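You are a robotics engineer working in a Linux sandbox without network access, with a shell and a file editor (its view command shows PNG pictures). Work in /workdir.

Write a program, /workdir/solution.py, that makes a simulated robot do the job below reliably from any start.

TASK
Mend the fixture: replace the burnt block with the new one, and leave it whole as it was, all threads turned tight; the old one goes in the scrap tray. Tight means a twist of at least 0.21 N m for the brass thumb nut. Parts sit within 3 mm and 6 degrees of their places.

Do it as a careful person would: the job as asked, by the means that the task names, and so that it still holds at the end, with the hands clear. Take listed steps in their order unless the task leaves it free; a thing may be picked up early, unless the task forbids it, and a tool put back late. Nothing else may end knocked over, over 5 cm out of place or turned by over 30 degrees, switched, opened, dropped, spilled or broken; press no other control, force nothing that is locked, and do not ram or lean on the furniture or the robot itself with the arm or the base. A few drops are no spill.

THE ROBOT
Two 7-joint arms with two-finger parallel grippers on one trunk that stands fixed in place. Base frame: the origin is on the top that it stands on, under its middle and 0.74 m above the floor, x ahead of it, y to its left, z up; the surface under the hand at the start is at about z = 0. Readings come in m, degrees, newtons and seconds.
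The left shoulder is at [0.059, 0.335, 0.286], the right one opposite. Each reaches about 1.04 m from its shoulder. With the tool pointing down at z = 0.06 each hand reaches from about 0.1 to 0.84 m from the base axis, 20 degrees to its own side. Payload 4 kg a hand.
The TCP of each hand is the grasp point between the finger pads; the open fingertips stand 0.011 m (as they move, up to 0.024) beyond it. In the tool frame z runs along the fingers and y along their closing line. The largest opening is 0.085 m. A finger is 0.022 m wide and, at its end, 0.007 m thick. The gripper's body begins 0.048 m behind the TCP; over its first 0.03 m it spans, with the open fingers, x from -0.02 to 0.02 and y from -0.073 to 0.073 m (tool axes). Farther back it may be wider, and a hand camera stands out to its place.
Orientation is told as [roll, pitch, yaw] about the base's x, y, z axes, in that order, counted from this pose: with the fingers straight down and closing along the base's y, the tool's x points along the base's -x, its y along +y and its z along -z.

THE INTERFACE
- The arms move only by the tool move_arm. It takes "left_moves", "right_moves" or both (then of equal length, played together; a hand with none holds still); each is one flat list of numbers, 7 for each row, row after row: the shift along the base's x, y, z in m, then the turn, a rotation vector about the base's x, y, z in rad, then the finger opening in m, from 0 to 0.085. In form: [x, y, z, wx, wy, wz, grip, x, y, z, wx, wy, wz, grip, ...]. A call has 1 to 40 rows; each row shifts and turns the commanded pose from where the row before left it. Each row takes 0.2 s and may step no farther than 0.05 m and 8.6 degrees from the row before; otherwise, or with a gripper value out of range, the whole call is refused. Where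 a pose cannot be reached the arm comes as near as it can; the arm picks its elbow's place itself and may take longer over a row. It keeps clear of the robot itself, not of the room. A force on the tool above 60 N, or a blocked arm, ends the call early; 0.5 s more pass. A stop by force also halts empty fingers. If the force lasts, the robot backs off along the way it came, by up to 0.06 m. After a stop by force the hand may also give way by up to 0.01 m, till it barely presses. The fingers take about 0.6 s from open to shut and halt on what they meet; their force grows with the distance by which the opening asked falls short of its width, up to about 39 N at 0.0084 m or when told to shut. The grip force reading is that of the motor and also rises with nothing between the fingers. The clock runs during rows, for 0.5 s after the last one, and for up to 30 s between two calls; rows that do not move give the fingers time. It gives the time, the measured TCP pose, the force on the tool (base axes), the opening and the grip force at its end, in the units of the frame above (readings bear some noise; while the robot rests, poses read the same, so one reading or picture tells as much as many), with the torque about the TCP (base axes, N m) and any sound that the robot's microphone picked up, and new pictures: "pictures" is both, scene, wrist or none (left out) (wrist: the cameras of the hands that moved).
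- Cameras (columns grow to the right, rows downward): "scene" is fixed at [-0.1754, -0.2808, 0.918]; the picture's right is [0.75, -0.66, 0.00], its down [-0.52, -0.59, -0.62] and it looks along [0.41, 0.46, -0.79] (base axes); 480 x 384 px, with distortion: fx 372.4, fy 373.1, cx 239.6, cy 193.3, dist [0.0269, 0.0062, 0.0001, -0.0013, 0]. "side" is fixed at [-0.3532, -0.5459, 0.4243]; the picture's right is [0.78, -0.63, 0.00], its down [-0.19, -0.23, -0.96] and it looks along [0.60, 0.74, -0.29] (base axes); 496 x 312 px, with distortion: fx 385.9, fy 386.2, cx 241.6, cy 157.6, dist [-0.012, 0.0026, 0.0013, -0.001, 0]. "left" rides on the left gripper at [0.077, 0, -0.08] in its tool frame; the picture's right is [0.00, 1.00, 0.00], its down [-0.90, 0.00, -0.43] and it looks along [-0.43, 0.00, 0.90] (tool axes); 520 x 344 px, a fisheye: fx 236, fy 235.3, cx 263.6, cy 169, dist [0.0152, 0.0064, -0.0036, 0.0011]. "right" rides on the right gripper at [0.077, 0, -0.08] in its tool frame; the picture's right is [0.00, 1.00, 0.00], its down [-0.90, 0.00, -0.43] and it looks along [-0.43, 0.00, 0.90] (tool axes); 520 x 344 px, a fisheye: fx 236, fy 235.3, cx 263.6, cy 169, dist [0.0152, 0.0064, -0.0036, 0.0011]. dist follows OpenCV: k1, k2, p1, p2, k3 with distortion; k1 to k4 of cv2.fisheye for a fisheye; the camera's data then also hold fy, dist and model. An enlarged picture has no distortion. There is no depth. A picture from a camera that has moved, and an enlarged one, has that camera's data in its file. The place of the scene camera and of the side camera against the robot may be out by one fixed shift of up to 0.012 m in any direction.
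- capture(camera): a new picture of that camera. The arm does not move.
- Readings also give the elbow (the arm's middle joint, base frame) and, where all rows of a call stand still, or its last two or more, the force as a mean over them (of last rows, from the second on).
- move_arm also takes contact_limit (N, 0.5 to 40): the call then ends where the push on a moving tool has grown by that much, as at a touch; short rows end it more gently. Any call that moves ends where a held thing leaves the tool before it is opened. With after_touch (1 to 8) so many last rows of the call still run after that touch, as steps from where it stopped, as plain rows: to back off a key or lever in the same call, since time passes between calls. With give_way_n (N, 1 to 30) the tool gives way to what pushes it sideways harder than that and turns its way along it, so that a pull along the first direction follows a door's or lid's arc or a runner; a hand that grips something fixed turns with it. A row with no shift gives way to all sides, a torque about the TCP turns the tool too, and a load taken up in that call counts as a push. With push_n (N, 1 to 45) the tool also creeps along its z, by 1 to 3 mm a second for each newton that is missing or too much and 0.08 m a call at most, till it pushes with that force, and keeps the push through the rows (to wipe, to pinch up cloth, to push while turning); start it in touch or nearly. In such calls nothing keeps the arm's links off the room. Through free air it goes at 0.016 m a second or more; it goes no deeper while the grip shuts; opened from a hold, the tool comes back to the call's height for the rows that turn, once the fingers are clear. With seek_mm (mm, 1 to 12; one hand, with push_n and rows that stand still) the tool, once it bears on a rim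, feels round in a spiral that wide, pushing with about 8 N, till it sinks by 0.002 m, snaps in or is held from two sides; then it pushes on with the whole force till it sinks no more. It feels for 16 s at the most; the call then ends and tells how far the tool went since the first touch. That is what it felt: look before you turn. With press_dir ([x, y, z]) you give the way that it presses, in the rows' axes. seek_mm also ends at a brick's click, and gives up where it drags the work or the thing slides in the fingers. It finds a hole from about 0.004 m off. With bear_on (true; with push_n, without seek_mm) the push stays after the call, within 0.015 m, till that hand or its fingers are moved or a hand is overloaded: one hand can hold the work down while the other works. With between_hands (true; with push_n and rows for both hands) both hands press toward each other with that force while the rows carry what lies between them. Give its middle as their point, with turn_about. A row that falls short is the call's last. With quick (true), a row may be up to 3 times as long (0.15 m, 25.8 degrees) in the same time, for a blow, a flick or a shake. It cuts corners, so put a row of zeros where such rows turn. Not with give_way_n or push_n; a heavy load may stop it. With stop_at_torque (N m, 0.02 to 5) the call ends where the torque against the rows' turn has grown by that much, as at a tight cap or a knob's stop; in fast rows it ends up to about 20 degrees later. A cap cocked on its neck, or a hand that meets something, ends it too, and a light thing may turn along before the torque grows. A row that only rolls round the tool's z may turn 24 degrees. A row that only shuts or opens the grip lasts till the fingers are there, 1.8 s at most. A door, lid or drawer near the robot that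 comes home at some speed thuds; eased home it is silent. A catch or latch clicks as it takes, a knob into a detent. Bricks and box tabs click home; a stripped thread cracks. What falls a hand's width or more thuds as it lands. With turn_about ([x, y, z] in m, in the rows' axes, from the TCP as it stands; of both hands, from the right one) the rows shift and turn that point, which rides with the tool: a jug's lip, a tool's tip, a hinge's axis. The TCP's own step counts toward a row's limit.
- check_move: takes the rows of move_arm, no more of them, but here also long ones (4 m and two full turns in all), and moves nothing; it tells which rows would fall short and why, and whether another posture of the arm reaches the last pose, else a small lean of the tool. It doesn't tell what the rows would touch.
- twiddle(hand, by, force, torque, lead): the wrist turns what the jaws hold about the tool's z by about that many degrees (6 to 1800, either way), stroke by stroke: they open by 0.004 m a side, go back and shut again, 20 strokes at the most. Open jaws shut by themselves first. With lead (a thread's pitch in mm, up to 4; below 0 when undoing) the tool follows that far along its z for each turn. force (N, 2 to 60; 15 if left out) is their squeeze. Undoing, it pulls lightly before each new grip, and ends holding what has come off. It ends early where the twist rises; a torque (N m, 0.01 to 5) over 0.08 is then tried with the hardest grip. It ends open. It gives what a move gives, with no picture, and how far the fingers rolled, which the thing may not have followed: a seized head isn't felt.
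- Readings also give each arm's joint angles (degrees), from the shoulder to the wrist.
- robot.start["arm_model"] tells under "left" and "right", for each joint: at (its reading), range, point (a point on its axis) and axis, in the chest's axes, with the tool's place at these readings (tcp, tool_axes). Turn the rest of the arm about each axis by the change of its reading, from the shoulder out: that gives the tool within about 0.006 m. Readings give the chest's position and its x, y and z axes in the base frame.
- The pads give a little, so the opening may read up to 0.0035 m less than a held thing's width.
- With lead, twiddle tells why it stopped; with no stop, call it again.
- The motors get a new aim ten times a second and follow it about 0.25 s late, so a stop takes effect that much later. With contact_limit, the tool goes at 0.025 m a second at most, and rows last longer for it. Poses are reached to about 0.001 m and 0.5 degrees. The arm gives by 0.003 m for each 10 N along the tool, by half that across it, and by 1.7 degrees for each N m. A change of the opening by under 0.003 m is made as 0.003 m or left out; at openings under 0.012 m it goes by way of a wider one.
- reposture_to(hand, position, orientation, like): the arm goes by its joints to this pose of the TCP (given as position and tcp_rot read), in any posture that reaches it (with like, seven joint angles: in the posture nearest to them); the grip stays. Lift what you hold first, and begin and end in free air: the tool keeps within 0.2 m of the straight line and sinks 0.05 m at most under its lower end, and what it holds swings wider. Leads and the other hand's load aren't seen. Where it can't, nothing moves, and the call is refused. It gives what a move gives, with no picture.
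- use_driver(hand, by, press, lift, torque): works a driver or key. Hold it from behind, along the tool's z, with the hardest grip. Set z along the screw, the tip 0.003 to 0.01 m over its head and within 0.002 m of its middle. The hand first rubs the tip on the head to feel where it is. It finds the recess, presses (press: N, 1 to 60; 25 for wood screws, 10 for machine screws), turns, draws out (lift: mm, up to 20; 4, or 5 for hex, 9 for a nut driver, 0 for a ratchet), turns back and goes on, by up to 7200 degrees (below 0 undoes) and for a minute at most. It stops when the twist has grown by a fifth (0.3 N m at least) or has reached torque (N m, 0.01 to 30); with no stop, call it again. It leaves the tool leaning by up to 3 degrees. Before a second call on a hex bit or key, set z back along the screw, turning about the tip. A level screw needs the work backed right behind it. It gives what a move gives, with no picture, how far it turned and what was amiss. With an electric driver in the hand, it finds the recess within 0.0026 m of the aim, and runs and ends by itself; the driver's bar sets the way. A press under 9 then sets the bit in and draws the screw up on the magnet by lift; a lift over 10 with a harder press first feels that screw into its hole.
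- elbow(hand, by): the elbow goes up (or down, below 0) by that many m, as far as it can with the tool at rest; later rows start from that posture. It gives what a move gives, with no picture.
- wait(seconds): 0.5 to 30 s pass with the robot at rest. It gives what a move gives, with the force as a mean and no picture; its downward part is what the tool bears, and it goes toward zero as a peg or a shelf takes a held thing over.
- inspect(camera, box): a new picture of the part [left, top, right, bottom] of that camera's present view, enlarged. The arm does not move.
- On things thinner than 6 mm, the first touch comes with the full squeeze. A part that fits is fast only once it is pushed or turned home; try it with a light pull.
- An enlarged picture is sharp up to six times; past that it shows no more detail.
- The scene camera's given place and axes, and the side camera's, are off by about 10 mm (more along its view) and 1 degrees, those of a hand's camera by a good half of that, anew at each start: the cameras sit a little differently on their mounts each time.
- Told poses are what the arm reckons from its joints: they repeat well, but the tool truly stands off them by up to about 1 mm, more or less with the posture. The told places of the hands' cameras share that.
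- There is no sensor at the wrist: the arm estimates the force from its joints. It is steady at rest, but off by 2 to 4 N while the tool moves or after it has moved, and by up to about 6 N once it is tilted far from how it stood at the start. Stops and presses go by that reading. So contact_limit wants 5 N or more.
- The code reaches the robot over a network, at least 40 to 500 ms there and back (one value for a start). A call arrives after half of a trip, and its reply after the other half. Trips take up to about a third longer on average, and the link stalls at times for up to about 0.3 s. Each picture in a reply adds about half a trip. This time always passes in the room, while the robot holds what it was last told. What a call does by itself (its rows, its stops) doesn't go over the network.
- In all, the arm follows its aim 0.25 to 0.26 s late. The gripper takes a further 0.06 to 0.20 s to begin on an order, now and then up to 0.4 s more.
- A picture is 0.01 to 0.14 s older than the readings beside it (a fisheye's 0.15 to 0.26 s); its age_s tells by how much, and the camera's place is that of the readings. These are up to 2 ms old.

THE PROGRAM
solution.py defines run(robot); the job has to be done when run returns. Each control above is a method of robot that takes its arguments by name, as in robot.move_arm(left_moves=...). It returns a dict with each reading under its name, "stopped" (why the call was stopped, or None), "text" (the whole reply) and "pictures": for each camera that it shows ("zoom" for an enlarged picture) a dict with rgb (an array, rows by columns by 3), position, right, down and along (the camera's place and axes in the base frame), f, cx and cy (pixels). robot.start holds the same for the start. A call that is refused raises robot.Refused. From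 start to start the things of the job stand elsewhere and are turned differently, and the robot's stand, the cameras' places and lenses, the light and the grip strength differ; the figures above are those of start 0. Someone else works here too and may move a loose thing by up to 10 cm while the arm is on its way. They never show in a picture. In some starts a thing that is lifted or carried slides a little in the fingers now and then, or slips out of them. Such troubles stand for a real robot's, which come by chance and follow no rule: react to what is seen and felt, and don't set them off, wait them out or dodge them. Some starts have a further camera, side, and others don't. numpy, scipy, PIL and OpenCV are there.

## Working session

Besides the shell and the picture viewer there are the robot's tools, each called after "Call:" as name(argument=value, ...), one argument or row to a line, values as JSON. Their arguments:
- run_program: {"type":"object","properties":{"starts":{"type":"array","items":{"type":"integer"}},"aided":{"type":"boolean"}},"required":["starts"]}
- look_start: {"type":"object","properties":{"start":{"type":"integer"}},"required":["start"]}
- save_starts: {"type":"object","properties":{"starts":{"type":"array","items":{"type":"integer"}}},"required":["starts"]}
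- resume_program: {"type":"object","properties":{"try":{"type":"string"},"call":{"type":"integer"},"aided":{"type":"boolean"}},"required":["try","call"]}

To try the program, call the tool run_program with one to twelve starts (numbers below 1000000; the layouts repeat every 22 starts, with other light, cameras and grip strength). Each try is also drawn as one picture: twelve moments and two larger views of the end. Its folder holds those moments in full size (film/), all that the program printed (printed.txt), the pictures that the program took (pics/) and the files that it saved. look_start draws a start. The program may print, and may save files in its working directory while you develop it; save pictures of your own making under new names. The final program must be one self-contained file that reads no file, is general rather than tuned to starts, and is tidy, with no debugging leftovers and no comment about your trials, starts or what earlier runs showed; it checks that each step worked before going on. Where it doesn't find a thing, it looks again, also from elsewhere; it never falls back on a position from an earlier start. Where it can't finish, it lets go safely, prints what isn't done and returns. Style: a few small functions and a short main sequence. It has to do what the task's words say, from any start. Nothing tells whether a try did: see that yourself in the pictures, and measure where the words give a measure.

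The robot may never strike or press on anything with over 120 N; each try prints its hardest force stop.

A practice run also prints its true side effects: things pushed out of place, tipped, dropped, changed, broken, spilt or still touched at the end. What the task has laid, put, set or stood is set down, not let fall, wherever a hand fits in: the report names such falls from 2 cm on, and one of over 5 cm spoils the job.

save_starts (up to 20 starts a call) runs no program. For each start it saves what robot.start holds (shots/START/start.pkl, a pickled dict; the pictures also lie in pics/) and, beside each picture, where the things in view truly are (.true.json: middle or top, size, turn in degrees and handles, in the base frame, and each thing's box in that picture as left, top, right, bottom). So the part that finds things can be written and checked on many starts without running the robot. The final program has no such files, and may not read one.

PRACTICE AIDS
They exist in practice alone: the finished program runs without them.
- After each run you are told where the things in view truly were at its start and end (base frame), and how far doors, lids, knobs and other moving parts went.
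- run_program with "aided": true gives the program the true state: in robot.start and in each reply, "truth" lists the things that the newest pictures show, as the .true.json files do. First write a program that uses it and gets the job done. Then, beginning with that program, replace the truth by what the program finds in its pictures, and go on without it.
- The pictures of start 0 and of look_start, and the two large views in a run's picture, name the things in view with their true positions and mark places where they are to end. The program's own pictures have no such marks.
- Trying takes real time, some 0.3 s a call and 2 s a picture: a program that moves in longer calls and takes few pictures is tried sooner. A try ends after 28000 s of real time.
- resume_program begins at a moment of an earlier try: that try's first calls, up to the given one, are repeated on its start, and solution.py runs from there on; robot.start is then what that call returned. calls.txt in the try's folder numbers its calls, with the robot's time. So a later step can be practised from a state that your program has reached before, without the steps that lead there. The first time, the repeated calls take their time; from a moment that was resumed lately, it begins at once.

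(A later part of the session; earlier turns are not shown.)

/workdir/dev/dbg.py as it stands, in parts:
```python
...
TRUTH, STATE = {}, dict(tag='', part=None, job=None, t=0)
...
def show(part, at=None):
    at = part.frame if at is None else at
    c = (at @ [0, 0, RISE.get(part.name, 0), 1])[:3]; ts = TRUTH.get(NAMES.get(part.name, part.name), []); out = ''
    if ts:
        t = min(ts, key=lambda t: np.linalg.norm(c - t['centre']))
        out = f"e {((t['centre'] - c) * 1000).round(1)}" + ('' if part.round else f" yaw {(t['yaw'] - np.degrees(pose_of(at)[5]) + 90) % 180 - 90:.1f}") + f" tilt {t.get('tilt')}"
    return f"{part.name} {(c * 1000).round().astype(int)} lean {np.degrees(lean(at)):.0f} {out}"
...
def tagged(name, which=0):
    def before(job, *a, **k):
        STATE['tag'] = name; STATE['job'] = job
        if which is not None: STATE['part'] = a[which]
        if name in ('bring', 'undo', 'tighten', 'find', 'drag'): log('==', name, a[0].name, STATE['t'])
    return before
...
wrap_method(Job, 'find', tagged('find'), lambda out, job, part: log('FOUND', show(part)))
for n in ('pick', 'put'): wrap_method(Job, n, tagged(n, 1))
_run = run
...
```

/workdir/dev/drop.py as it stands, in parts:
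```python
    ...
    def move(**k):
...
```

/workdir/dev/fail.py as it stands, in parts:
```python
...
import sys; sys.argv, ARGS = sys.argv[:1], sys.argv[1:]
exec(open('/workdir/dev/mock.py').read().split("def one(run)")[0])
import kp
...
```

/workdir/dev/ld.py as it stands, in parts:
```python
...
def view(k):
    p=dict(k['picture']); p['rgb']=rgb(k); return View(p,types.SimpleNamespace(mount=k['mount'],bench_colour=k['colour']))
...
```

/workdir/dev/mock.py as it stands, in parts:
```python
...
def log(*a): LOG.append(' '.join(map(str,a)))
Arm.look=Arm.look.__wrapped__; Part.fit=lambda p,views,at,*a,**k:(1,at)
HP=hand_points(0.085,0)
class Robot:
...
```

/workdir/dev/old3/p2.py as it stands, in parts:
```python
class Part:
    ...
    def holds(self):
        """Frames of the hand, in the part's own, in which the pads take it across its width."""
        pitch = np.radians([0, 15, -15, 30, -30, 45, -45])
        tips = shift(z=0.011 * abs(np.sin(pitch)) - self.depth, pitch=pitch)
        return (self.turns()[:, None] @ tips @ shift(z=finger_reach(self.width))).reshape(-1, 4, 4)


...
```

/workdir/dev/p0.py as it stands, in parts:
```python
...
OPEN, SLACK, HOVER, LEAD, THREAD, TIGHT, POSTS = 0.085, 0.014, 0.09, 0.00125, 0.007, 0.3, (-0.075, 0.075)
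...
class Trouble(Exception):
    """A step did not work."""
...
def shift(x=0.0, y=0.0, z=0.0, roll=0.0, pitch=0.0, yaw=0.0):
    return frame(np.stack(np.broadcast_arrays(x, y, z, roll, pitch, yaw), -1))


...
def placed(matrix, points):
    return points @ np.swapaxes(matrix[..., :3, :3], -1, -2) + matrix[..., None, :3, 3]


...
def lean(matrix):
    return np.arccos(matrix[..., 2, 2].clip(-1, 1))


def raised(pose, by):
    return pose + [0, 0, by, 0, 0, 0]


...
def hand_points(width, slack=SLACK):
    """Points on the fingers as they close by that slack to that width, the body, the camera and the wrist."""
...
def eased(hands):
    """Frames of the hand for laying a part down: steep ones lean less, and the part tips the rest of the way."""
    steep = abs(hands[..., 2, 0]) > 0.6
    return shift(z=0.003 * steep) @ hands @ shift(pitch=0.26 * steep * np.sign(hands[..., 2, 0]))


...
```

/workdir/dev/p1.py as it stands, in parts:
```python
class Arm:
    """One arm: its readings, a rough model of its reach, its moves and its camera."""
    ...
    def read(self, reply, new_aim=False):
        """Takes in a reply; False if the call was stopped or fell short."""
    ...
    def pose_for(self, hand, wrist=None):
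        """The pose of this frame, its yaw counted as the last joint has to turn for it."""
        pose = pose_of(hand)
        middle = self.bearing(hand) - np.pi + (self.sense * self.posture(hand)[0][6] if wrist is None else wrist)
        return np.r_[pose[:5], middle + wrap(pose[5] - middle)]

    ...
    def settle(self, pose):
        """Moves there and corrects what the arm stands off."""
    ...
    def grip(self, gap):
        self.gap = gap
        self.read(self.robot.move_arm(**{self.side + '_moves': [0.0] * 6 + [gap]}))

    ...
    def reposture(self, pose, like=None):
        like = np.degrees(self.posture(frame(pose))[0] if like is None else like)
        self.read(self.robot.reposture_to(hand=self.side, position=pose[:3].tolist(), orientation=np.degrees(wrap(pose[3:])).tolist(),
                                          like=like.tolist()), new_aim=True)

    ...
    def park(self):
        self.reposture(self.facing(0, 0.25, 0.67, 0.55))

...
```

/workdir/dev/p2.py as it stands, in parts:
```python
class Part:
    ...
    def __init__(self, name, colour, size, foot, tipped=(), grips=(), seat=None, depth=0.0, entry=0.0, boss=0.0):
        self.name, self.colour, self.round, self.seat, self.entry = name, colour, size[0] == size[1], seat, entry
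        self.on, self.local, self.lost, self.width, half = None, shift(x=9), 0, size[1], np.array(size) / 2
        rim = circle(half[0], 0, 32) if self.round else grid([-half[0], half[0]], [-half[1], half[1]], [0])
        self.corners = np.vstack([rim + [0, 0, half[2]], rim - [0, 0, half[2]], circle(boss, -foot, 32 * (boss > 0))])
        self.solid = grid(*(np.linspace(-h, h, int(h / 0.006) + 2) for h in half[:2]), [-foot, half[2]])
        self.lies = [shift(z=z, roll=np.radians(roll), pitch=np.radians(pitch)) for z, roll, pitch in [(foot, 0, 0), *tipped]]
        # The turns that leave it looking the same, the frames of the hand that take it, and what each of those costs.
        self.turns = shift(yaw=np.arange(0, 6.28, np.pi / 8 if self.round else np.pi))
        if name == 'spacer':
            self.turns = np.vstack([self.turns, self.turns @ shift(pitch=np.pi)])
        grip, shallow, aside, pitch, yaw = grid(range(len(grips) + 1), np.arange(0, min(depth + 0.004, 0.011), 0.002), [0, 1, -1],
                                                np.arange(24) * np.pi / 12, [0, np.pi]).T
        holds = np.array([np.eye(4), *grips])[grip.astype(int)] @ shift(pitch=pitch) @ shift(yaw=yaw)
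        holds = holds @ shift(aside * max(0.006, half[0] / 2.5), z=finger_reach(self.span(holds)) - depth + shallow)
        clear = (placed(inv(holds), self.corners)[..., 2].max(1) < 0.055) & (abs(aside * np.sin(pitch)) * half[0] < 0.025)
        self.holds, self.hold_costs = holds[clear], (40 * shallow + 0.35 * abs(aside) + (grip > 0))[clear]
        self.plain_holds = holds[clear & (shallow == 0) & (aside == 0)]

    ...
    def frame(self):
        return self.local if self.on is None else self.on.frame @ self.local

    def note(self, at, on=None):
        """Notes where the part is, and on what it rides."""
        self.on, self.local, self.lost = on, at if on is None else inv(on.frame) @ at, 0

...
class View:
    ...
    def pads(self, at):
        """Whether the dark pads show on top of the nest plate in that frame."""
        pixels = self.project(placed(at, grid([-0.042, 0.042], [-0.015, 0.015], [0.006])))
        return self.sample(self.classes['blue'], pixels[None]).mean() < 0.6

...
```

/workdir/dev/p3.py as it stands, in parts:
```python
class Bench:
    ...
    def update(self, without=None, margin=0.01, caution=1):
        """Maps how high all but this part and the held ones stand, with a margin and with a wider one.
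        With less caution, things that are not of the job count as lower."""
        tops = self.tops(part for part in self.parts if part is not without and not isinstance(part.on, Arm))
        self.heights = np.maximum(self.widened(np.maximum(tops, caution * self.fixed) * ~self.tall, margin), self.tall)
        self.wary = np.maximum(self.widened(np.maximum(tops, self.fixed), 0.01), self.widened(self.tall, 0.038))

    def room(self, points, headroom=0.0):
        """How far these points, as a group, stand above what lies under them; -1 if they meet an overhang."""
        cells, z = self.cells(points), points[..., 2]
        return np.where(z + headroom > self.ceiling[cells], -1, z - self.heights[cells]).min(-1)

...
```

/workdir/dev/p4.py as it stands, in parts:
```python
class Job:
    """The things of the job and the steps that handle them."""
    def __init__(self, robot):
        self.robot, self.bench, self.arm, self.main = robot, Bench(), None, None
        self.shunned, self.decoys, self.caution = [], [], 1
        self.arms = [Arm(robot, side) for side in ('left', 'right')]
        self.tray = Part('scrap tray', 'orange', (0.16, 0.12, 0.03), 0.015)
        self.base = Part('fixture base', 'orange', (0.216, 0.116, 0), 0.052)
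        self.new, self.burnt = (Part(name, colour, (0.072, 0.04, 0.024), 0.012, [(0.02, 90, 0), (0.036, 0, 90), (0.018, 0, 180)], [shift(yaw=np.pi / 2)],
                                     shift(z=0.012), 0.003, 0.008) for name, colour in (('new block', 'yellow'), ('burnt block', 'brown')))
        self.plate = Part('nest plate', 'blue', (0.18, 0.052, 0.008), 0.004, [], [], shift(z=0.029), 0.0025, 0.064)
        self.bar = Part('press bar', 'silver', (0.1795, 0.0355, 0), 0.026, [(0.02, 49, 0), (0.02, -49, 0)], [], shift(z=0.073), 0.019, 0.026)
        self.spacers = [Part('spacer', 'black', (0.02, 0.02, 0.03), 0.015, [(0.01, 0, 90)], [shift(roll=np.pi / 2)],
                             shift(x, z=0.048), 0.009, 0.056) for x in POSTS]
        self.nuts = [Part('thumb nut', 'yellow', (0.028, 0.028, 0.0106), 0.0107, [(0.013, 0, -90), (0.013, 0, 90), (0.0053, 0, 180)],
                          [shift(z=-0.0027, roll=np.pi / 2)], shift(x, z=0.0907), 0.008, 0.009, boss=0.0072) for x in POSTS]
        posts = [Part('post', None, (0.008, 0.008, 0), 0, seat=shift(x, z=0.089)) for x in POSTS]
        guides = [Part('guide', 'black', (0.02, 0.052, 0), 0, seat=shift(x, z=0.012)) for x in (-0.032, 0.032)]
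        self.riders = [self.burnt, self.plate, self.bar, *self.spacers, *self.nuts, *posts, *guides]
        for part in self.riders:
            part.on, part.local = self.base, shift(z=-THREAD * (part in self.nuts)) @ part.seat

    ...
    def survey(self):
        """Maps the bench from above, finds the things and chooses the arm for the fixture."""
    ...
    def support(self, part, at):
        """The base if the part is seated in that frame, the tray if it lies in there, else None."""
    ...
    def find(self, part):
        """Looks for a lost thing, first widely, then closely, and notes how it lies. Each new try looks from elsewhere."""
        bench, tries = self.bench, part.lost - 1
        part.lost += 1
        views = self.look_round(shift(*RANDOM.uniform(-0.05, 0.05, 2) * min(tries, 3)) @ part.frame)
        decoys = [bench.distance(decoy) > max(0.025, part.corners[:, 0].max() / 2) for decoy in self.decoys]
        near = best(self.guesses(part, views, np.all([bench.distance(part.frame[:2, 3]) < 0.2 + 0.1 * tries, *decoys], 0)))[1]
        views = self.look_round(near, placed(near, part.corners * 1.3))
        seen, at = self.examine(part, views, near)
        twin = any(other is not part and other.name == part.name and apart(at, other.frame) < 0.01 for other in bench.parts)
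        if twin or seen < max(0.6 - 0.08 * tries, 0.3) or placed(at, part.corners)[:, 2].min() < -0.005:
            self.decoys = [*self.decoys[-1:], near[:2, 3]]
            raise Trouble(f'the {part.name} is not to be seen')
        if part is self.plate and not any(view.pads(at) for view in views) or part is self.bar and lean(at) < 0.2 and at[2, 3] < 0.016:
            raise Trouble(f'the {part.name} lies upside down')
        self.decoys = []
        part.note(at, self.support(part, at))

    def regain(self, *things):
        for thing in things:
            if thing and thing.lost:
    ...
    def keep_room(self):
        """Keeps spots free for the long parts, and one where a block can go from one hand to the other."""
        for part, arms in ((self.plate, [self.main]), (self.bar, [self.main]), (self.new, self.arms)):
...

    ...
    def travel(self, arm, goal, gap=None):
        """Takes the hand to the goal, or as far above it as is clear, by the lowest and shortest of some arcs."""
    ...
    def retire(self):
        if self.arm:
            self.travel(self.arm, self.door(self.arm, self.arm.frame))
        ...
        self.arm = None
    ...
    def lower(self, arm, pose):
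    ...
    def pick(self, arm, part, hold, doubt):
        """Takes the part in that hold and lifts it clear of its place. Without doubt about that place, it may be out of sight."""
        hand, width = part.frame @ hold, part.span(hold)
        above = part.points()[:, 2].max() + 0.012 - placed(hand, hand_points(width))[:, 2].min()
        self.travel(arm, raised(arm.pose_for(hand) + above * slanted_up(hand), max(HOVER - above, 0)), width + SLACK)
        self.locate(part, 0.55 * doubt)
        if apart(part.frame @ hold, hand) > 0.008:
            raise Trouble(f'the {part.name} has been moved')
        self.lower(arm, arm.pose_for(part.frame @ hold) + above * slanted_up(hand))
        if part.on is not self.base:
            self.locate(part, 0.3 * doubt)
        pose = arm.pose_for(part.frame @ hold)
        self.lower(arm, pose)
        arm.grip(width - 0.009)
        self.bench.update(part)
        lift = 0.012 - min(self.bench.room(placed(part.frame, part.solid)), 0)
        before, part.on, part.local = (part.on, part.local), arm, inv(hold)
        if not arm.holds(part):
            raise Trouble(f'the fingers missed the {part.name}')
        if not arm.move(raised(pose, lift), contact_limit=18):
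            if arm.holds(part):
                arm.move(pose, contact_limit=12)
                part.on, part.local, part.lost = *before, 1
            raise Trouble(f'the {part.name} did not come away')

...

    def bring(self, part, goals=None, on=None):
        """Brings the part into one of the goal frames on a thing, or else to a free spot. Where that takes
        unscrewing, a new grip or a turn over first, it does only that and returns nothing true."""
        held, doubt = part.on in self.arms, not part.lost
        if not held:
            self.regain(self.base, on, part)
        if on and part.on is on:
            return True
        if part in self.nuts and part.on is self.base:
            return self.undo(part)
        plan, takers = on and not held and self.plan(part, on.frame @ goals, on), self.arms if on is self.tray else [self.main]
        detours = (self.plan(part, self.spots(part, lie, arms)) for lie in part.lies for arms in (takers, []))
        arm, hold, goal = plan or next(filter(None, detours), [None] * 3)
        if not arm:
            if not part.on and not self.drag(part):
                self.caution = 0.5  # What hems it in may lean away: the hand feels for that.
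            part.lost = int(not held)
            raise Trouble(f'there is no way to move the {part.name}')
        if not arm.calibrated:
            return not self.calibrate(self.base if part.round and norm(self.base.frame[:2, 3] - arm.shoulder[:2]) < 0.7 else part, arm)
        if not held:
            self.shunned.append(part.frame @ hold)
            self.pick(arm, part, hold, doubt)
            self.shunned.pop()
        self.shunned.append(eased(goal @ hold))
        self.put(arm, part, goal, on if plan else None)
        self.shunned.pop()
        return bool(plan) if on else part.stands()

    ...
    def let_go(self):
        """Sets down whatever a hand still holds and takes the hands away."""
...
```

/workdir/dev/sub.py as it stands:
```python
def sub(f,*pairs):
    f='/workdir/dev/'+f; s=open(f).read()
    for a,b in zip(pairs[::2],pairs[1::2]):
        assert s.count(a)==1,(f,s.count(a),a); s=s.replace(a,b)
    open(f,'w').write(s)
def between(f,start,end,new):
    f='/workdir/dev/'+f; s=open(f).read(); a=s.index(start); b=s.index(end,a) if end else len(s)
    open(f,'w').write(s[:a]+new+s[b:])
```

```bash
cd /workdir/dev; python3 - <<'E'
from sub import sub
sub('p2.py',"""        self.on, self.local, self.lost, self.width, half = None, shift(x=9), 0, size[1], np.array(size) / 2
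""","""        self.on, self.local, self.lost, self.face_down = None, shift(x=9), 0, False
        self.width, half = size[1], np.array(size) / 2
""")
sub('p4.py',"[(0.02, 49, 0), (0.02, -49, 0)], [], shift(z=0.073)","[(0.01, 0, 0), (0.02, 49, 0), (0.02, -49, 0)], [], shift(z=0.073)",
"""        if part is self.plate and not any(view.pads(at) for view in views) or part is self.bar and lean(at) < 0.2 and at[2, 3] < 0.016:
            raise Trouble(f'the {part.name} lies upside down')
        self.decoys = []
        part.note(at, self.support(part, at))
""","""        self.decoys = []
        part.note(at, self.support(part, at))
        if part in (self.plate, self.bar) and lean(at) < 0.3 and not part.on:
            part.face_down = at[2, 3] < 0.016 if part is self.bar else not any(view.pads(at) for view in views)
""",
"""        pose = arm.pose_for(part.frame @ hold)
        self.lower(arm, pose)
        arm.grip(width - 0.009)
""","""        pose = arm.pose_for(part.frame @ hold)
        self.bench.update(part, 0.0025)
        deeper = part is self.plate and self.bench.room(placed(frame(pose), hand_points(width))) > DEEPER + 0.002
        self.lower(arm, raised(pose, -DEEPER * deeper))
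        arm.grip(width - 0.009)
""",
"""    def bring(self, part, goals=None, on=None):
""","""    def turn_over(self, arm, part):
        \"\"\"Has the other hand take the held plate or bar by its end and roll it over, high above the bench.\"\"\"
        helper, back, turn = self.arms[arm.side == 'left'], shift(z=0.08), shift(yaw=np.pi * (part.local[0, 0] < 0))
        aloft = shift(0.2, 0, 0.4, roll=arm.sense * np.pi / 4) @ shift(yaw=arm.sense * np.pi / 2)
        self.travel(arm, arm.pose_for(aloft @ turn @ inv(part.local)))
        again = part.frame @ turn @ part.holds[0] @ shift(z=-DEEPER * (part is self.plate))
        rolls = part.frame @ turn @ shift(0.078, z=-0.005 * (part is self.bar), pitch=np.pi / 2) @ shift(yaw=np.linspace(0, arm.sense * np.pi, 9))
        helper.reposture(helper.pose_for(rolls[0] @ back))
        helper.grip(OPEN)
        helper.settle(helper.pose_for(rolls[0]))
        helper.grip(part.width - 0.009)
        if helper.holds(part):
            arm.grip(OPEN)
            arm.move(arm.pose_for(again @ back))
            helper.move(*map(helper.pose_for, rolls))
            arm.settle(arm.pose_for(again))
            arm.grip(part.width - 0.009)
            part.local, part.face_down = inv(part.holds[0]), False
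        helper.grip(OPEN)
        helper.move(helper.pose_for(helper.frame @ back))
        helper.park()
        if not arm.holds(part):
            raise Trouble(f'the {part.name} could not be turned over')

    def bring(self, part, goals=None, on=None):
""",
"""            self.shunned.pop()
        self.shunned.append(eased(goal @ hold))
""","""            self.shunned.pop()
        if part.face_down:
            return self.turn_over(arm, part)
        self.shunned.append(eased(goal @ hold))
""")
sub('p0.py',"FEET = ","DEEPER = 0.007  # The thin plate is held by this much more of the fingers where there is room under it.\nFEET = ")
sub('dbg.py',"for n in ('pick', 'put')","for n in ('pick', 'put', 'turn_over')","'find', 'drag'): log('==', name, a[0].name","'find', 'drag', 'turn_over'): log('==', name, a[which].name")
E
cat > flip.py <<'E'

# ---- forced flips (dev only) ----
def episode(job, name, part, *where):
    n, t = len(STATE.setdefault('troubles', [])), STATE['t']
    try: job.insist(job.bring, part, *where); out = 'ok'
    except Trouble as e: out = 'FAIL'
    log('OUT', out, name, round(STATE['t'] - t), [x.replace(part.name, '')[:28] for x in STATE['troubles'][n:]][:7], 'END', show(part))
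    if out == 'FAIL': job.let_go()
    return out == 'ok'
def _run(robot):
    job = Job(robot); job.survey(); job.insist(job.calibrate, job.base, job.main); job.keep_room(); job.insist(job.stage, job.new)
    for part in [*job.nuts, job.bar, *job.spacers, job.plate]:
        if part in (job.bar, job.plate):
            part.face_down = True
            if not episode(job, 'flip', part): return
            part.lost = 1
            if not episode(job, 'unflip', part): return
        else: job.insist(job.bring, part)
    job.retire()
E
python3 - <<'E'
s=open('/workdir/dev/mock.py').read()
s=s.replace("    look=Arm.look\n","""    if os.environ.get('FLIP'):
        ins=Job.insist
        def insist(self,step,part,*w):
            part.face_down=part in (self.plate,self.bar); ins(self,step,part,*w)
        Job.insist=insist
    look=Arm.look
""")
open('/workdir/dev/mock.py','w').write(s)
E
FLIP=1 timeout 570 python3 mock.py 035_start205 025_start22 026_start46 025_start28 025_start32 026_start37| cut -c1-360; grep -A32 -m1 "== turn_over" /tmp/mock205.txt | cut -c1-170
```

```text
205 lllllllllllllllllllll [45, 15, 45, 45, 45, 15] ['5/2', '3/1', '10/-2', [275, 275], [0, 0], [272, 132, 2, 2, 2, 24, 8]] [] rc 27 4 main le t 1397.6000000000026 troubles 0 [] cpu 40
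22 llrnrrrrnrrrrrrrrrrrrrrr [15, 15, '-', 45, '-', 15, 45, 45, 15, 45, 15] ['8/2', '10/3', '8/6', [275, 275], [0, 0], [144, 144, 128, 0, 1561, 4, 4]] [] rc 45 5 main ri t 1604.0000000000018 troubles 0 [] cpu 44
46 lllllllllllllllllllll [45, 45, 30, 45, 45] ['18/1', '12/2', '11/-3', [275, 275], [0, 0], [1483, 1297, 1278, 1004, 1004, 1063, 1012]] [] rc 39 3 main le t 1435.800000000001 troubles 0 [] cpu 44
28 lllrrrrrrrrrrrrrrrrrrrr [15, 15, 15, 45, 45, 30, 45, 45] ['10/-0', '8/-1', '8/6', [275, 275], [0, 0], [892, 892, 892, 310, 204, 182, 182]] ['MAST'] rc 49 6 main ri t 1649.0000000000018 troubles 1 ['the arm was stopped on its way'] cpu 47
32 lllllllllllllllllllll [45, 45, 30, 45, 45] ['18/-4', '11/2', '8/-2', [275, 275], [0, 0], [398, 30, 22, 4, 4, 38, 6]] [] rc 40 5 main le t 1486.4000000000015 troubles 0 [] cpu 40
37 rrrrrrrrrrrrrrrrrrrrr [30, 45, 45, 45, 15, 45] ['17/-0', '14/1', '11/0', [132, 275], [0, 0], [30, 90, 28, 20, 20, 72, 56]] [] rc 46 6 main ri t 1530.6000000000038 troubles 0 [] cpu 40
== turn_over press bar 496.60000000000025
   l 153 498.2000000000003 [243.   36.7 256.6] [  0.     -9.783 -89.272] F [0. 0. 0.] T 0.0 o 34.5 0.1 q [  57    3    5  114   -7   55 -139] 
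   l 154 499.8000000000003 [224.7  22.4 329.9] [ -0.    -24.783 -89.641] F [0. 0. 0.] T 0.0 o 34.5 0.1 q [  55   -8    7  115  -18   55 -130] 
   l 155 501.2000000000003 [212.   12.4 377.6] [ -0.    -35.217 -89.85 ] F [0. 0. 0.] T 0.0 o 34.5 0.1 q [  56  -15   10  116  -26   55 -125] 
   l 156 502.60000000000025 [200.    3.1 403.1] [ -0. -45. -90.] F [0. 0. 0.] T 0.0 o 34.5 0.1 q [  58  -19   13  120  -35   50 -118] 
   r 157 507.60000000000025 [ 200.  -115.3  508.2] [ -0.  45. -90.] F [0. 0. 0.] T 0.0 o 28.0 0.1 q [ -2 -24   0 104 -46  99  84] 
   r 158 508.60000000000025 [ 200.  -115.3  508.2] [ -0.  45. -90.] F [0. 0. 0.] T 0.0 o 93.0 0.1 q [ -2 -24   0 104 -46  99  84] 
   r 159 510.2000000000003 [200.  -58.7 451.6] [ -0.  45. -90.] F [0. 0. 0.] T 0.0 o 93.0 0.1 q [ -2 -24 -11 113 -49  84  84] 
   r 160 511.2000000000003 [200.  -58.7 451.6] [ -0.  45. -90.] F [0. 0. 0.] T 0.0 o 34.5 0.1 q [ -2 -24 -11 113 -49  84  84] 
   l 161 512.2000000000003 [200.    3.1 403.1] [ -0. -45. -90.] F [0. 0. 0.] T 0.0 o 93.0 0.1 q [  58  -19   13  120  -35   50 -118] 
   l 162 513.4000000000003 [200.   59.6 459.7] [ -0. -45. -90.] F [0. 0. 0.] T 0.0 o 93.0 0.1 q [  55  -26   17  113  -30   65 -122] 
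   r 163 522.2000000000003 [200.  -58.7 451.6] [-20.941 -40.789 120.361] F [0. 0. 0.] T 0.0 o 34.5 0.1 q [-38 -29 -26 113 -57 102 -60] 
   r 164 524.4000000000003 [200.  -58.7 451.6] [  0. -45.  90.] F [0. 0. 0.] T 0.0 o 34.5 0.1 q [-43 -30 -28 113 -58 105 -80] 
   l 165 526.0000000000003 [200.    3.1 403.1] [ -0. -45. -90.] F [0. 0. 0.] T 0.0 o 93.0 0.1 q [  58  -19   13  120  -35   50 -118] 
   l 166 527.0000000000003 [200.    3.1 403.1] [ -0. -45. -90.] F [0. 0. 0.] T 0.0 o 34.5 0.1 q [  58  -19   13  120  -35   50 -118] 
   r 167 528.0000000000003 [200.  -58.7 451.6] [  0. -45.  90.] F [0. 0. 0.] T 0.0 o 93.0 0.1 q [-43 -30 -28 113 -58 105 -80] 
   r 168 529.2000000000004 [ 200.  -115.3  508.2] [  0. -45.  90.] F [0. 0. 0.] T 0.0 o 93.0 0.1 q [-42 -26 -17 103 -53 116 -81] 
   r 169 534.2000000000004 [ 309.7 -329.9  670. ] [   0.      31.513 -180.   ] F [0. 0. 0.] T 0.0 o 93.0 0.1 q [  0 -15   0  55   0 109   0] 
== bring press bar 534.2000000000004
plan 2 left from [ 0.2   0.    0.4  -0.   -0.79 -1.57] to [ 0.31  0.22  0.03  0.    0.   -0.79]
   l 170 536.2000000000004 [232.2  -5.8 400.8] [ -0.    -24.13  -86.039] F [0. 0. 0.] T 0.0 o 34.5 0.1 q [  53   -7    2  100  -14   67 -142] 
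   l 171 538.2000000000004 [265.8   6.6 366.5] [ -0.      0.    -80.564] F [0. 0. 0.] T 0.0 o 34.5 0.1 q [  56   10   -1   85    0   85 -157] 
   l 172 539.8000000000004 [290.8  34.  318.2] [ -0.      0.    -74.407] F [0. 0. 0.] T 0.0 o 34.5 0.1 q [  53   10    1   94    0   77 -157] 
   l 173 541.4000000000004 [308.6  80.1 251.7] [ -0.      0.    -66.769] F [0. 0. 0.] T 0.0 o 34.5 0.1 q [  48   10    4  107   -1   64 -157] 
   l 174 542.8000000000004 [314.6 117.  203.5] [ -0.      0.    -61.148] F [0. 0. 0.] T 0.0 o 34.5 0.1 q [  45   11    7  116   -1   54 -157] 
   l 175 544.2000000000004 [316.7 160.9 149.7] [ -0.      0.    -54.625] F [0. 0. 0.] T 0.0 o 34.5 0.1 q [  41   14    9  125   -3   42 -155] 
   l 176 545.6000000000004 [310.  220.  100.4] [ -0.   0. -45.] F [0. 0. 0.] T 0.0 o 34.5 0.1 q [  33   17   12  135   -7   28 -150] 
   l 177 546.8000000000004 [310.  220.   42.4] [ -0.   0. -45.] F [0. 0. 0.] T 0.0 o 34.5 0.1 q [  28   28    7  138  -13   14 -146] 
   l 178 548.0000000000005 [310.  220.   42.4] [ -0.   0. -45.] F [0. 0. 0.] T 0.0 o 34.5 0.1 q [  28   28    7  138  -13   14 -146] 
   l 179 549.8000000000004 [310.  220.   30.4] [ -0.   0. -45.] F [0. 0. 0.] T 0.0 o 34.5 0.1 q [  27   30    5  139  -13   11 -145] 
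   l 180 550.8000000000004 [310.  220.   30.4] [ -0.   0. -45.] F [0. 0. 0.] T 0.0 o 56.5 0.1 q [  27   30    5  139  -13   11 -145] 
   l 181 552.4000000000004 [310.  220.  120.4] [ -0.   0. -45.] F [0. 0. 0.] T 0.0 o 56.5 0.1 q [  36   14   15  133   -6   33 -151] 
refit put 1 press bar [310 220  13] lean 0  by [0. 0. 0.] seen 1
```

```bash
cd /workdir; ls dev; ls runs | tail -20; wc -l dev/p?.py; cat dev/build.sh
```

```text
all.txt
bare.pkl
bare.py
build.sh
calt.py
close.py
colour.py
dbg.py
dm.sh
drop.py
drop2.py
drop3.py
dropmock.py
e7.py
e8.py
ep.py
exp_meet.py
fail.py
final_034.py
firststop.sh
flip.py
ho.py
keep_solution.py
kin.py
kp.py
lay.py
ld.py
lg.sh
maps.py
meet.py
mkeps.py
mock.py
mockjob.py
mont.py
off.py
old
old10
old11
old12
old2
old3
old4
old5
old6
old7
old8
old9
p0.py
p1.py
p2.py
p3.py
p4.py
p_arm.py
pics.py
post.py
reach.py
show.py
sub.py
swing.py
v.png
v2.png
wide.py
034_start205
034_start206
034_start207
034_start208
034_start209
034_start210
034_start211
035_start205
036_start212
036_start213
036_start214
036_start215
036_start216
036_start217
036_start218
036_start219
036_start220
036_start221
036_start227
036_start230
   99 dev/p0.py
  133 dev/p1.py
  157 dev/p2.py
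  124 dev/p3.py
  556 dev/p4.py
 1069 total
#!/bin/bash
# build.sh [final]: solution.py with or without the debug wrappers
cd /workdir; cat dev/p0.py dev/p1.py dev/p2.py dev/p3.py dev/p4.py > solution.py; wc -l solution.py
[ "$1" = final ] || cat dev/dbg.py $1 >> solution.py; python3 -m py_compile solution.py
```

```bash
cd /workdir/dev; cat p0.py p1.py
```

```text
"""Mends the fixture: takes it apart, swaps the burnt block for the new one and builds it up again."""
from contextlib import suppress

import cv2
import numpy as np
from numpy.linalg import inv, norm
from scipy import ndimage, optimize
from scipy.spatial.transform import Rotation

# A pose is [x, y, z, roll, pitch, yaw] in m and rad, a frame is its 4 x 4 matrix. In the hand's frame the
# fingers point along -z and close along y, and the camera stands out toward -x.
OPEN, SLACK, HOVER, LEAD, THREAD, TIGHT, POSTS = 0.085, 0.014, 0.09, 0.00125, 0.007, 0.3, (-0.075, 0.075)
DEEPER = 0.007  # The thin plate is held by this much more of the fingers where there is room under it.
FEET = np.array([[0.06, 0.33], [0.06, -0.33]])
RANDOM = np.random.default_rng(0)


class Trouble(Exception):
    """A step did not work."""


def wrap(angle):
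    return (angle + np.pi) % (2 * np.pi) - np.pi


def frame(pose):
    rows = np.reshape(pose, (-1, 6))
    matrix = np.tile(np.eye(4), (len(rows), 1, 1))
    matrix[:, :3, :3], matrix[:, :3, 3] = Rotation.from_euler('xyz', rows[:, 3:]).as_matrix(), rows[:, :3]
    return matrix.reshape(*np.shape(pose)[:-1], 4, 4)


def shift(x=0.0, y=0.0, z=0.0, roll=0.0, pitch=0.0, yaw=0.0):
    return frame(np.stack(np.broadcast_arrays(x, y, z, roll, pitch, yaw), -1))


def pose_of(matrix):
    return np.r_[matrix[:3, 3], Rotation.from_matrix(matrix[:3, :3]).as_euler('xyz')]


def placed(matrix, points):
    return points @ np.swapaxes(matrix[..., :3, :3], -1, -2) + matrix[..., None, :3, 3]


def apart(one, other):
    return norm(one[..., :3, 3] - other[..., :3, 3], axis=-1)


def lean(matrix):
    return np.arccos(matrix[..., 2, 2].clip(-1, 1))


def raised(pose, by):
    return pose + [0, 0, by, 0, 0, 0]


def moved(matrix, values, free):
    """The frame shifted along and turned about the base's axes; `free` tells which entries of a pose the values are."""
    change = np.zeros(6)
    change[list(free)] = values
    return shift(*matrix[:3, 3]) @ frame(change) @ shift(*-matrix[:3, 3]) @ matrix


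def best(found):
    return max(found, key=lambda one: one[0])


def grid(*values):
    return np.stack(np.meshgrid(*values, indexing='ij'), -1).reshape(-1, len(values))


def circle(radius, z, count):
    angles = np.arange(count) * 2 * np.pi / count
    return np.c_[radius * np.cos(angles), radius * np.sin(angles), np.full(count, z)]


def finger_reach(gap):
    """How far the fingertips stand beyond the TCP at this opening."""
    return np.sqrt(0.0572 ** 2 - (gap / 2 - 0.0052) ** 2) - 0.0324


def hand_points(width, slack=SLACK):
    """Points on the fingers as they close by that slack to that width, the body, the camera and the wrist."""
    half, tip = min(width + slack, OPEN) / 2, -finger_reach(width)
    fingers = [grid([-0.011, 0, 0.011], [-half - out, half + out], [z]) for out, z in ((0, tip), (0.007, tip), (0.016, 0), (0.028, 0.02))]
    body = grid(np.linspace(-0.024, 0.024, 5), np.linspace(-0.075, 0.075, 13), [0.044])
    camera = grid(np.linspace(-0.103, -0.05, 5), np.linspace(-0.024, 0.024, 5), [0.066])
    return np.vstack([*fingers, body, camera, *(circle(min(0.03 + 0.15 * z, 0.06), z, 16) for z in np.arange(0.075, 0.37, 0.04))])


def eased(hands):
    """Frames of the hand for laying a part down: steep ones lean less, and the part tips the rest of the way."""
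    steep = abs(hands[..., 2, 0]) > 0.6
    return shift(z=0.003 * steep) @ hands @ shift(pitch=0.26 * steep * np.sign(hands[..., 2, 0]))


def slanted_up(hand):
    """A change of pose that rises by 1 m and keeps between the fingers what is there."""
    return np.r_[[0, 0, 1] - hand[2, 1] * hand[:3, 1], 0, 0, 0] / (1 - hand[2, 1] ** 2)


class Arm:
    """One arm: its readings, a rough model of its reach, its moves and its camera."""

    def __init__(self, robot, side):
        self.robot, self.side, self.sense = robot, side, 1 if side == 'right' else -1
        model = robot.start['arm_model'][side]
        points = np.array(model['point'] + [model['tcp']]) + robot.start['chest position']
        self.shoulder = np.r_[points[0, :2], points[1, 2]]
        self.links = norm(points[[3, 5, 7]] - points[[1, 3, 5]], axis=1)
        self.read(robot.start, new_aim=True)
        self.gap, self.mount, self.calibrated, self.bench_colour = OPEN, np.eye(4), False, np.ones(3)
        self.wide = View(robot.start['pictures'][side], self)
        self.lens, self.home = inv(self.frame) @ self.wide.told, self.facing(0, 0.19, 0.45)

    def read(self, reply, new_aim=False):
        """Takes in a reply; False if the call was stopped or fell short."""
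        get = lambda name: np.array(reply[f'{self.side}_{name}'])
        self.reply, self.joints, self.opening = reply, np.radians(get('joint angles')), float(get('opening'))
        self.frame = frame(np.r_[get('position'), np.radians(get('tcp_rot'))])
        self.pose = self.pose_for(self.frame, self.sense * self.joints[6])
        stopped = reply['stopped'] or 'out of reach' in reply['text']
        if new_aim or stopped:
            self.aim = self.pose
        return not stopped

    def bearing(self, hand):
        wrist = hand[..., :3, 3] + self.links[2] * hand[..., :3, 2] - self.shoulder
        return np.arctan2(wrist[..., 1], wrist[..., 0])

    def pose_for(self, hand, wrist=None):
        """The pose of this frame, its yaw counted as the last joint has to turn for it."""
        pose = pose_of(hand)
        middle = self.bearing(hand) - np.pi + (self.sense * self.posture(hand)[0][6] if wrist is None else wrist)
        return np.r_[pose[:5], middle + wrap(pose[5] - middle)]

    def posture(self, hands):
        """Joint angles with the elbow up for frames of the hand, and how far they stay from their ends."""
        upper, fore, hand = self.links
        wrist = hands[..., :3, 3] + hand * hands[..., :3, 2] - self.shoulder
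        span, bearing = norm(wrist, axis=-1), self.bearing(hands)
        elbow = np.arccos(np.clip((span ** 2 - 0.025 ** 2 - upper ** 2 - fore ** 2) / (2 * upper * fore), -1, 1))
        lean = np.arccos(wrist[..., 2] / span) - np.arctan2(fore * np.sin(elbow), upper + fore * np.cos(elbow))
        rest = np.swapaxes(shift(pitch=lean + elbow, yaw=bearing)[..., :3, :3], -1, -2) @ hands[..., :3, :3] * [1, -1, -1]
        twist, bend = np.arctan2(rest[..., 1, 2], rest[..., 0, 2]), np.arccos(np.clip(rest[..., 2, 2], -1, 1))
        roll = np.arctan2(rest[..., 2, 1], -rest[..., 2, 0])
        joints = np.stack([self.sense * bearing, lean, 0 * lean, elbow, -self.sense * twist, bend, -self.sense * roll], -1)
        outward = hands[..., :2, 3] - self.shoulder[:2]
        upright = np.arctan2(hands[..., 1, 0], hands[..., 0, 0]) + np.pi - np.arctan2(outward[..., 1], outward[..., 0])
        roll = np.maximum(abs(roll), abs(wrap(upright + roll) - roll))  # The last joint has to allow for straightening the hand.
        mast = 2 * (1.74 - joints[..., 0]) + 20 * (0.3 - self.sense * wrist[..., 1]).clip(0)
        margins = [2 * (2.53 - elbow), elbow - 0.5, 2.04 - bend, bend - 0.08, 1.6 - abs(twist), 2.95 - roll, mast]
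        return joints, np.min(margins, axis=0)

    def rows(self, path, step, turn):
        poses = [self.aim]
        for goal in path:
            count = max(norm((goal - poses[-1])[:3]) / step, np.abs(goal - poses[-1])[3:].sum() / turn)
            poses += list(np.linspace(poses[-1], goal, int(count) + 2)[1:])
        poses = np.array(poses)
        turns = Rotation.from_euler('xyz', poses[:, 3:])
        return np.c_[np.diff(poses[:, :3].round(4), axis=0), (turns[1:] * turns[:-1].inv()).as_rotvec(),
                     np.full(len(poses) - 1, self.gap)].ravel().tolist()

    def move(self, *path, gap=None, step=0.04, turn=0.145, **options):
        """Moves through the poses; False if it was stopped or fell short."""
        self.gap = self.gap if gap is None else gap
        rows, self.aim = self.rows(path, step, turn), path[-1]
        return all(self.read(self.robot.move_arm(**{self.side + '_moves': rows[i:i + 280]}, **options)) for i in range(0, len(rows), 280))

    def settle(self, pose):
        """Moves there and corrects what the arm stands off."""
        for _ in range(3):
            if not self.move(pose, pose):
                return False
            if np.abs((self.pose - pose) * [1, 1, 0.5, 0.05, 0.05, 0.07]).max() < 0.0004:
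                break
            self.aim = pose + 0.6 * (self.pose - pose)
        return True

    def grip(self, gap):
        self.gap = gap
        self.read(self.robot.move_arm(**{self.side + '_moves': [0.0] * 6 + [gap]}))

    def release(self):
        """Opens the fingers a little and draws them up."""
        self.grip(max(self.gap, min(self.opening + SLACK, OPEN)))
        clear = self.aim + 0.03 * slanted_up(self.frame)
        self.move(clear, *[raised(clear, HOVER - 0.03)] * 2)

    def holds(self, part):
        return abs(self.opening + 0.001 - part.span(inv(part.local))) < 0.004

    def reposture(self, pose, like=None):
        like = np.degrees(self.posture(frame(pose))[0] if like is None else like)
        self.read(self.robot.reposture_to(hand=self.side, position=pose[:3].tolist(), orientation=np.degrees(wrap(pose[3:])).tolist(),
                                          like=like.tolist()), new_aim=True)

    def tuck(self):
        """Where the elbow has swung aside, brings it back up, in steps so small that the hand stays in its place."""
        pose, goal = self.aim, self.posture(frame(self.aim))[0]
        if goal[0] > 1.35 and goal[1] > 0.3:
            goal[::2] += [-0.2, -0.3, 0.15, 0.1]  # Reaching across, it stays ahead of the mast.
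        swing = abs(self.joints[2] - goal[2])
        with suppress(self.robot.Refused):
            for like in np.linspace(self.joints, goal, (swing > 0.27) * int(swing / 0.42 + 2))[1:]:
                self.reposture(pose, like)

    def facing(self, bearing, radius, z, pitch=0.0):
        """A pose beside the arm's own foot, the camera outward."""
        return self.pose_for(shift(*self.shoulder[:2], z, yaw=bearing) @ shift(radius, pitch=pitch, yaw=np.pi))

    def draw_in(self):
        """Brings the hand back from the furniture and up over the arm's own foot."""
        home = self.home
        near = np.r_[min(self.pose[0], home[0]), self.pose[1], max(self.pose[2], 0.38), self.pose[3:]]
        near[5] = 0.75 * near[5] + 0.25 * (self.bearing(frame(near)) - np.pi)
        self.move(near, np.r_[home[0], (near[1:] + home[1:]) / 2], home, gap=0.02)
        self.reposture(home)

    def park(self):
        self.reposture(self.facing(0, 0.25, 0.67, 0.55))

    def look(self, points=None):
        """A new picture, enlarged around these points if there are any."""
        if points is None:
            return View(self.robot.capture(camera=self.side)['pictures'][self.side], self)
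        pixels, size = self.wide.project(points, self.frame @ self.lens @ self.mount), self.wide.rgb.shape[1::-1]
        half = np.minimum(np.ptp(pixels, axis=0).max() / 2 + 22, min(size) / 2)
        middle = ((pixels.min(0) + pixels.max(0)) / 2).clip(half, size - half)
        reply = self.robot.inspect(camera=self.side, box=np.r_[middle - half, middle + half].astype(int).tolist())
        return View(reply['pictures']['zoom'], self)
```

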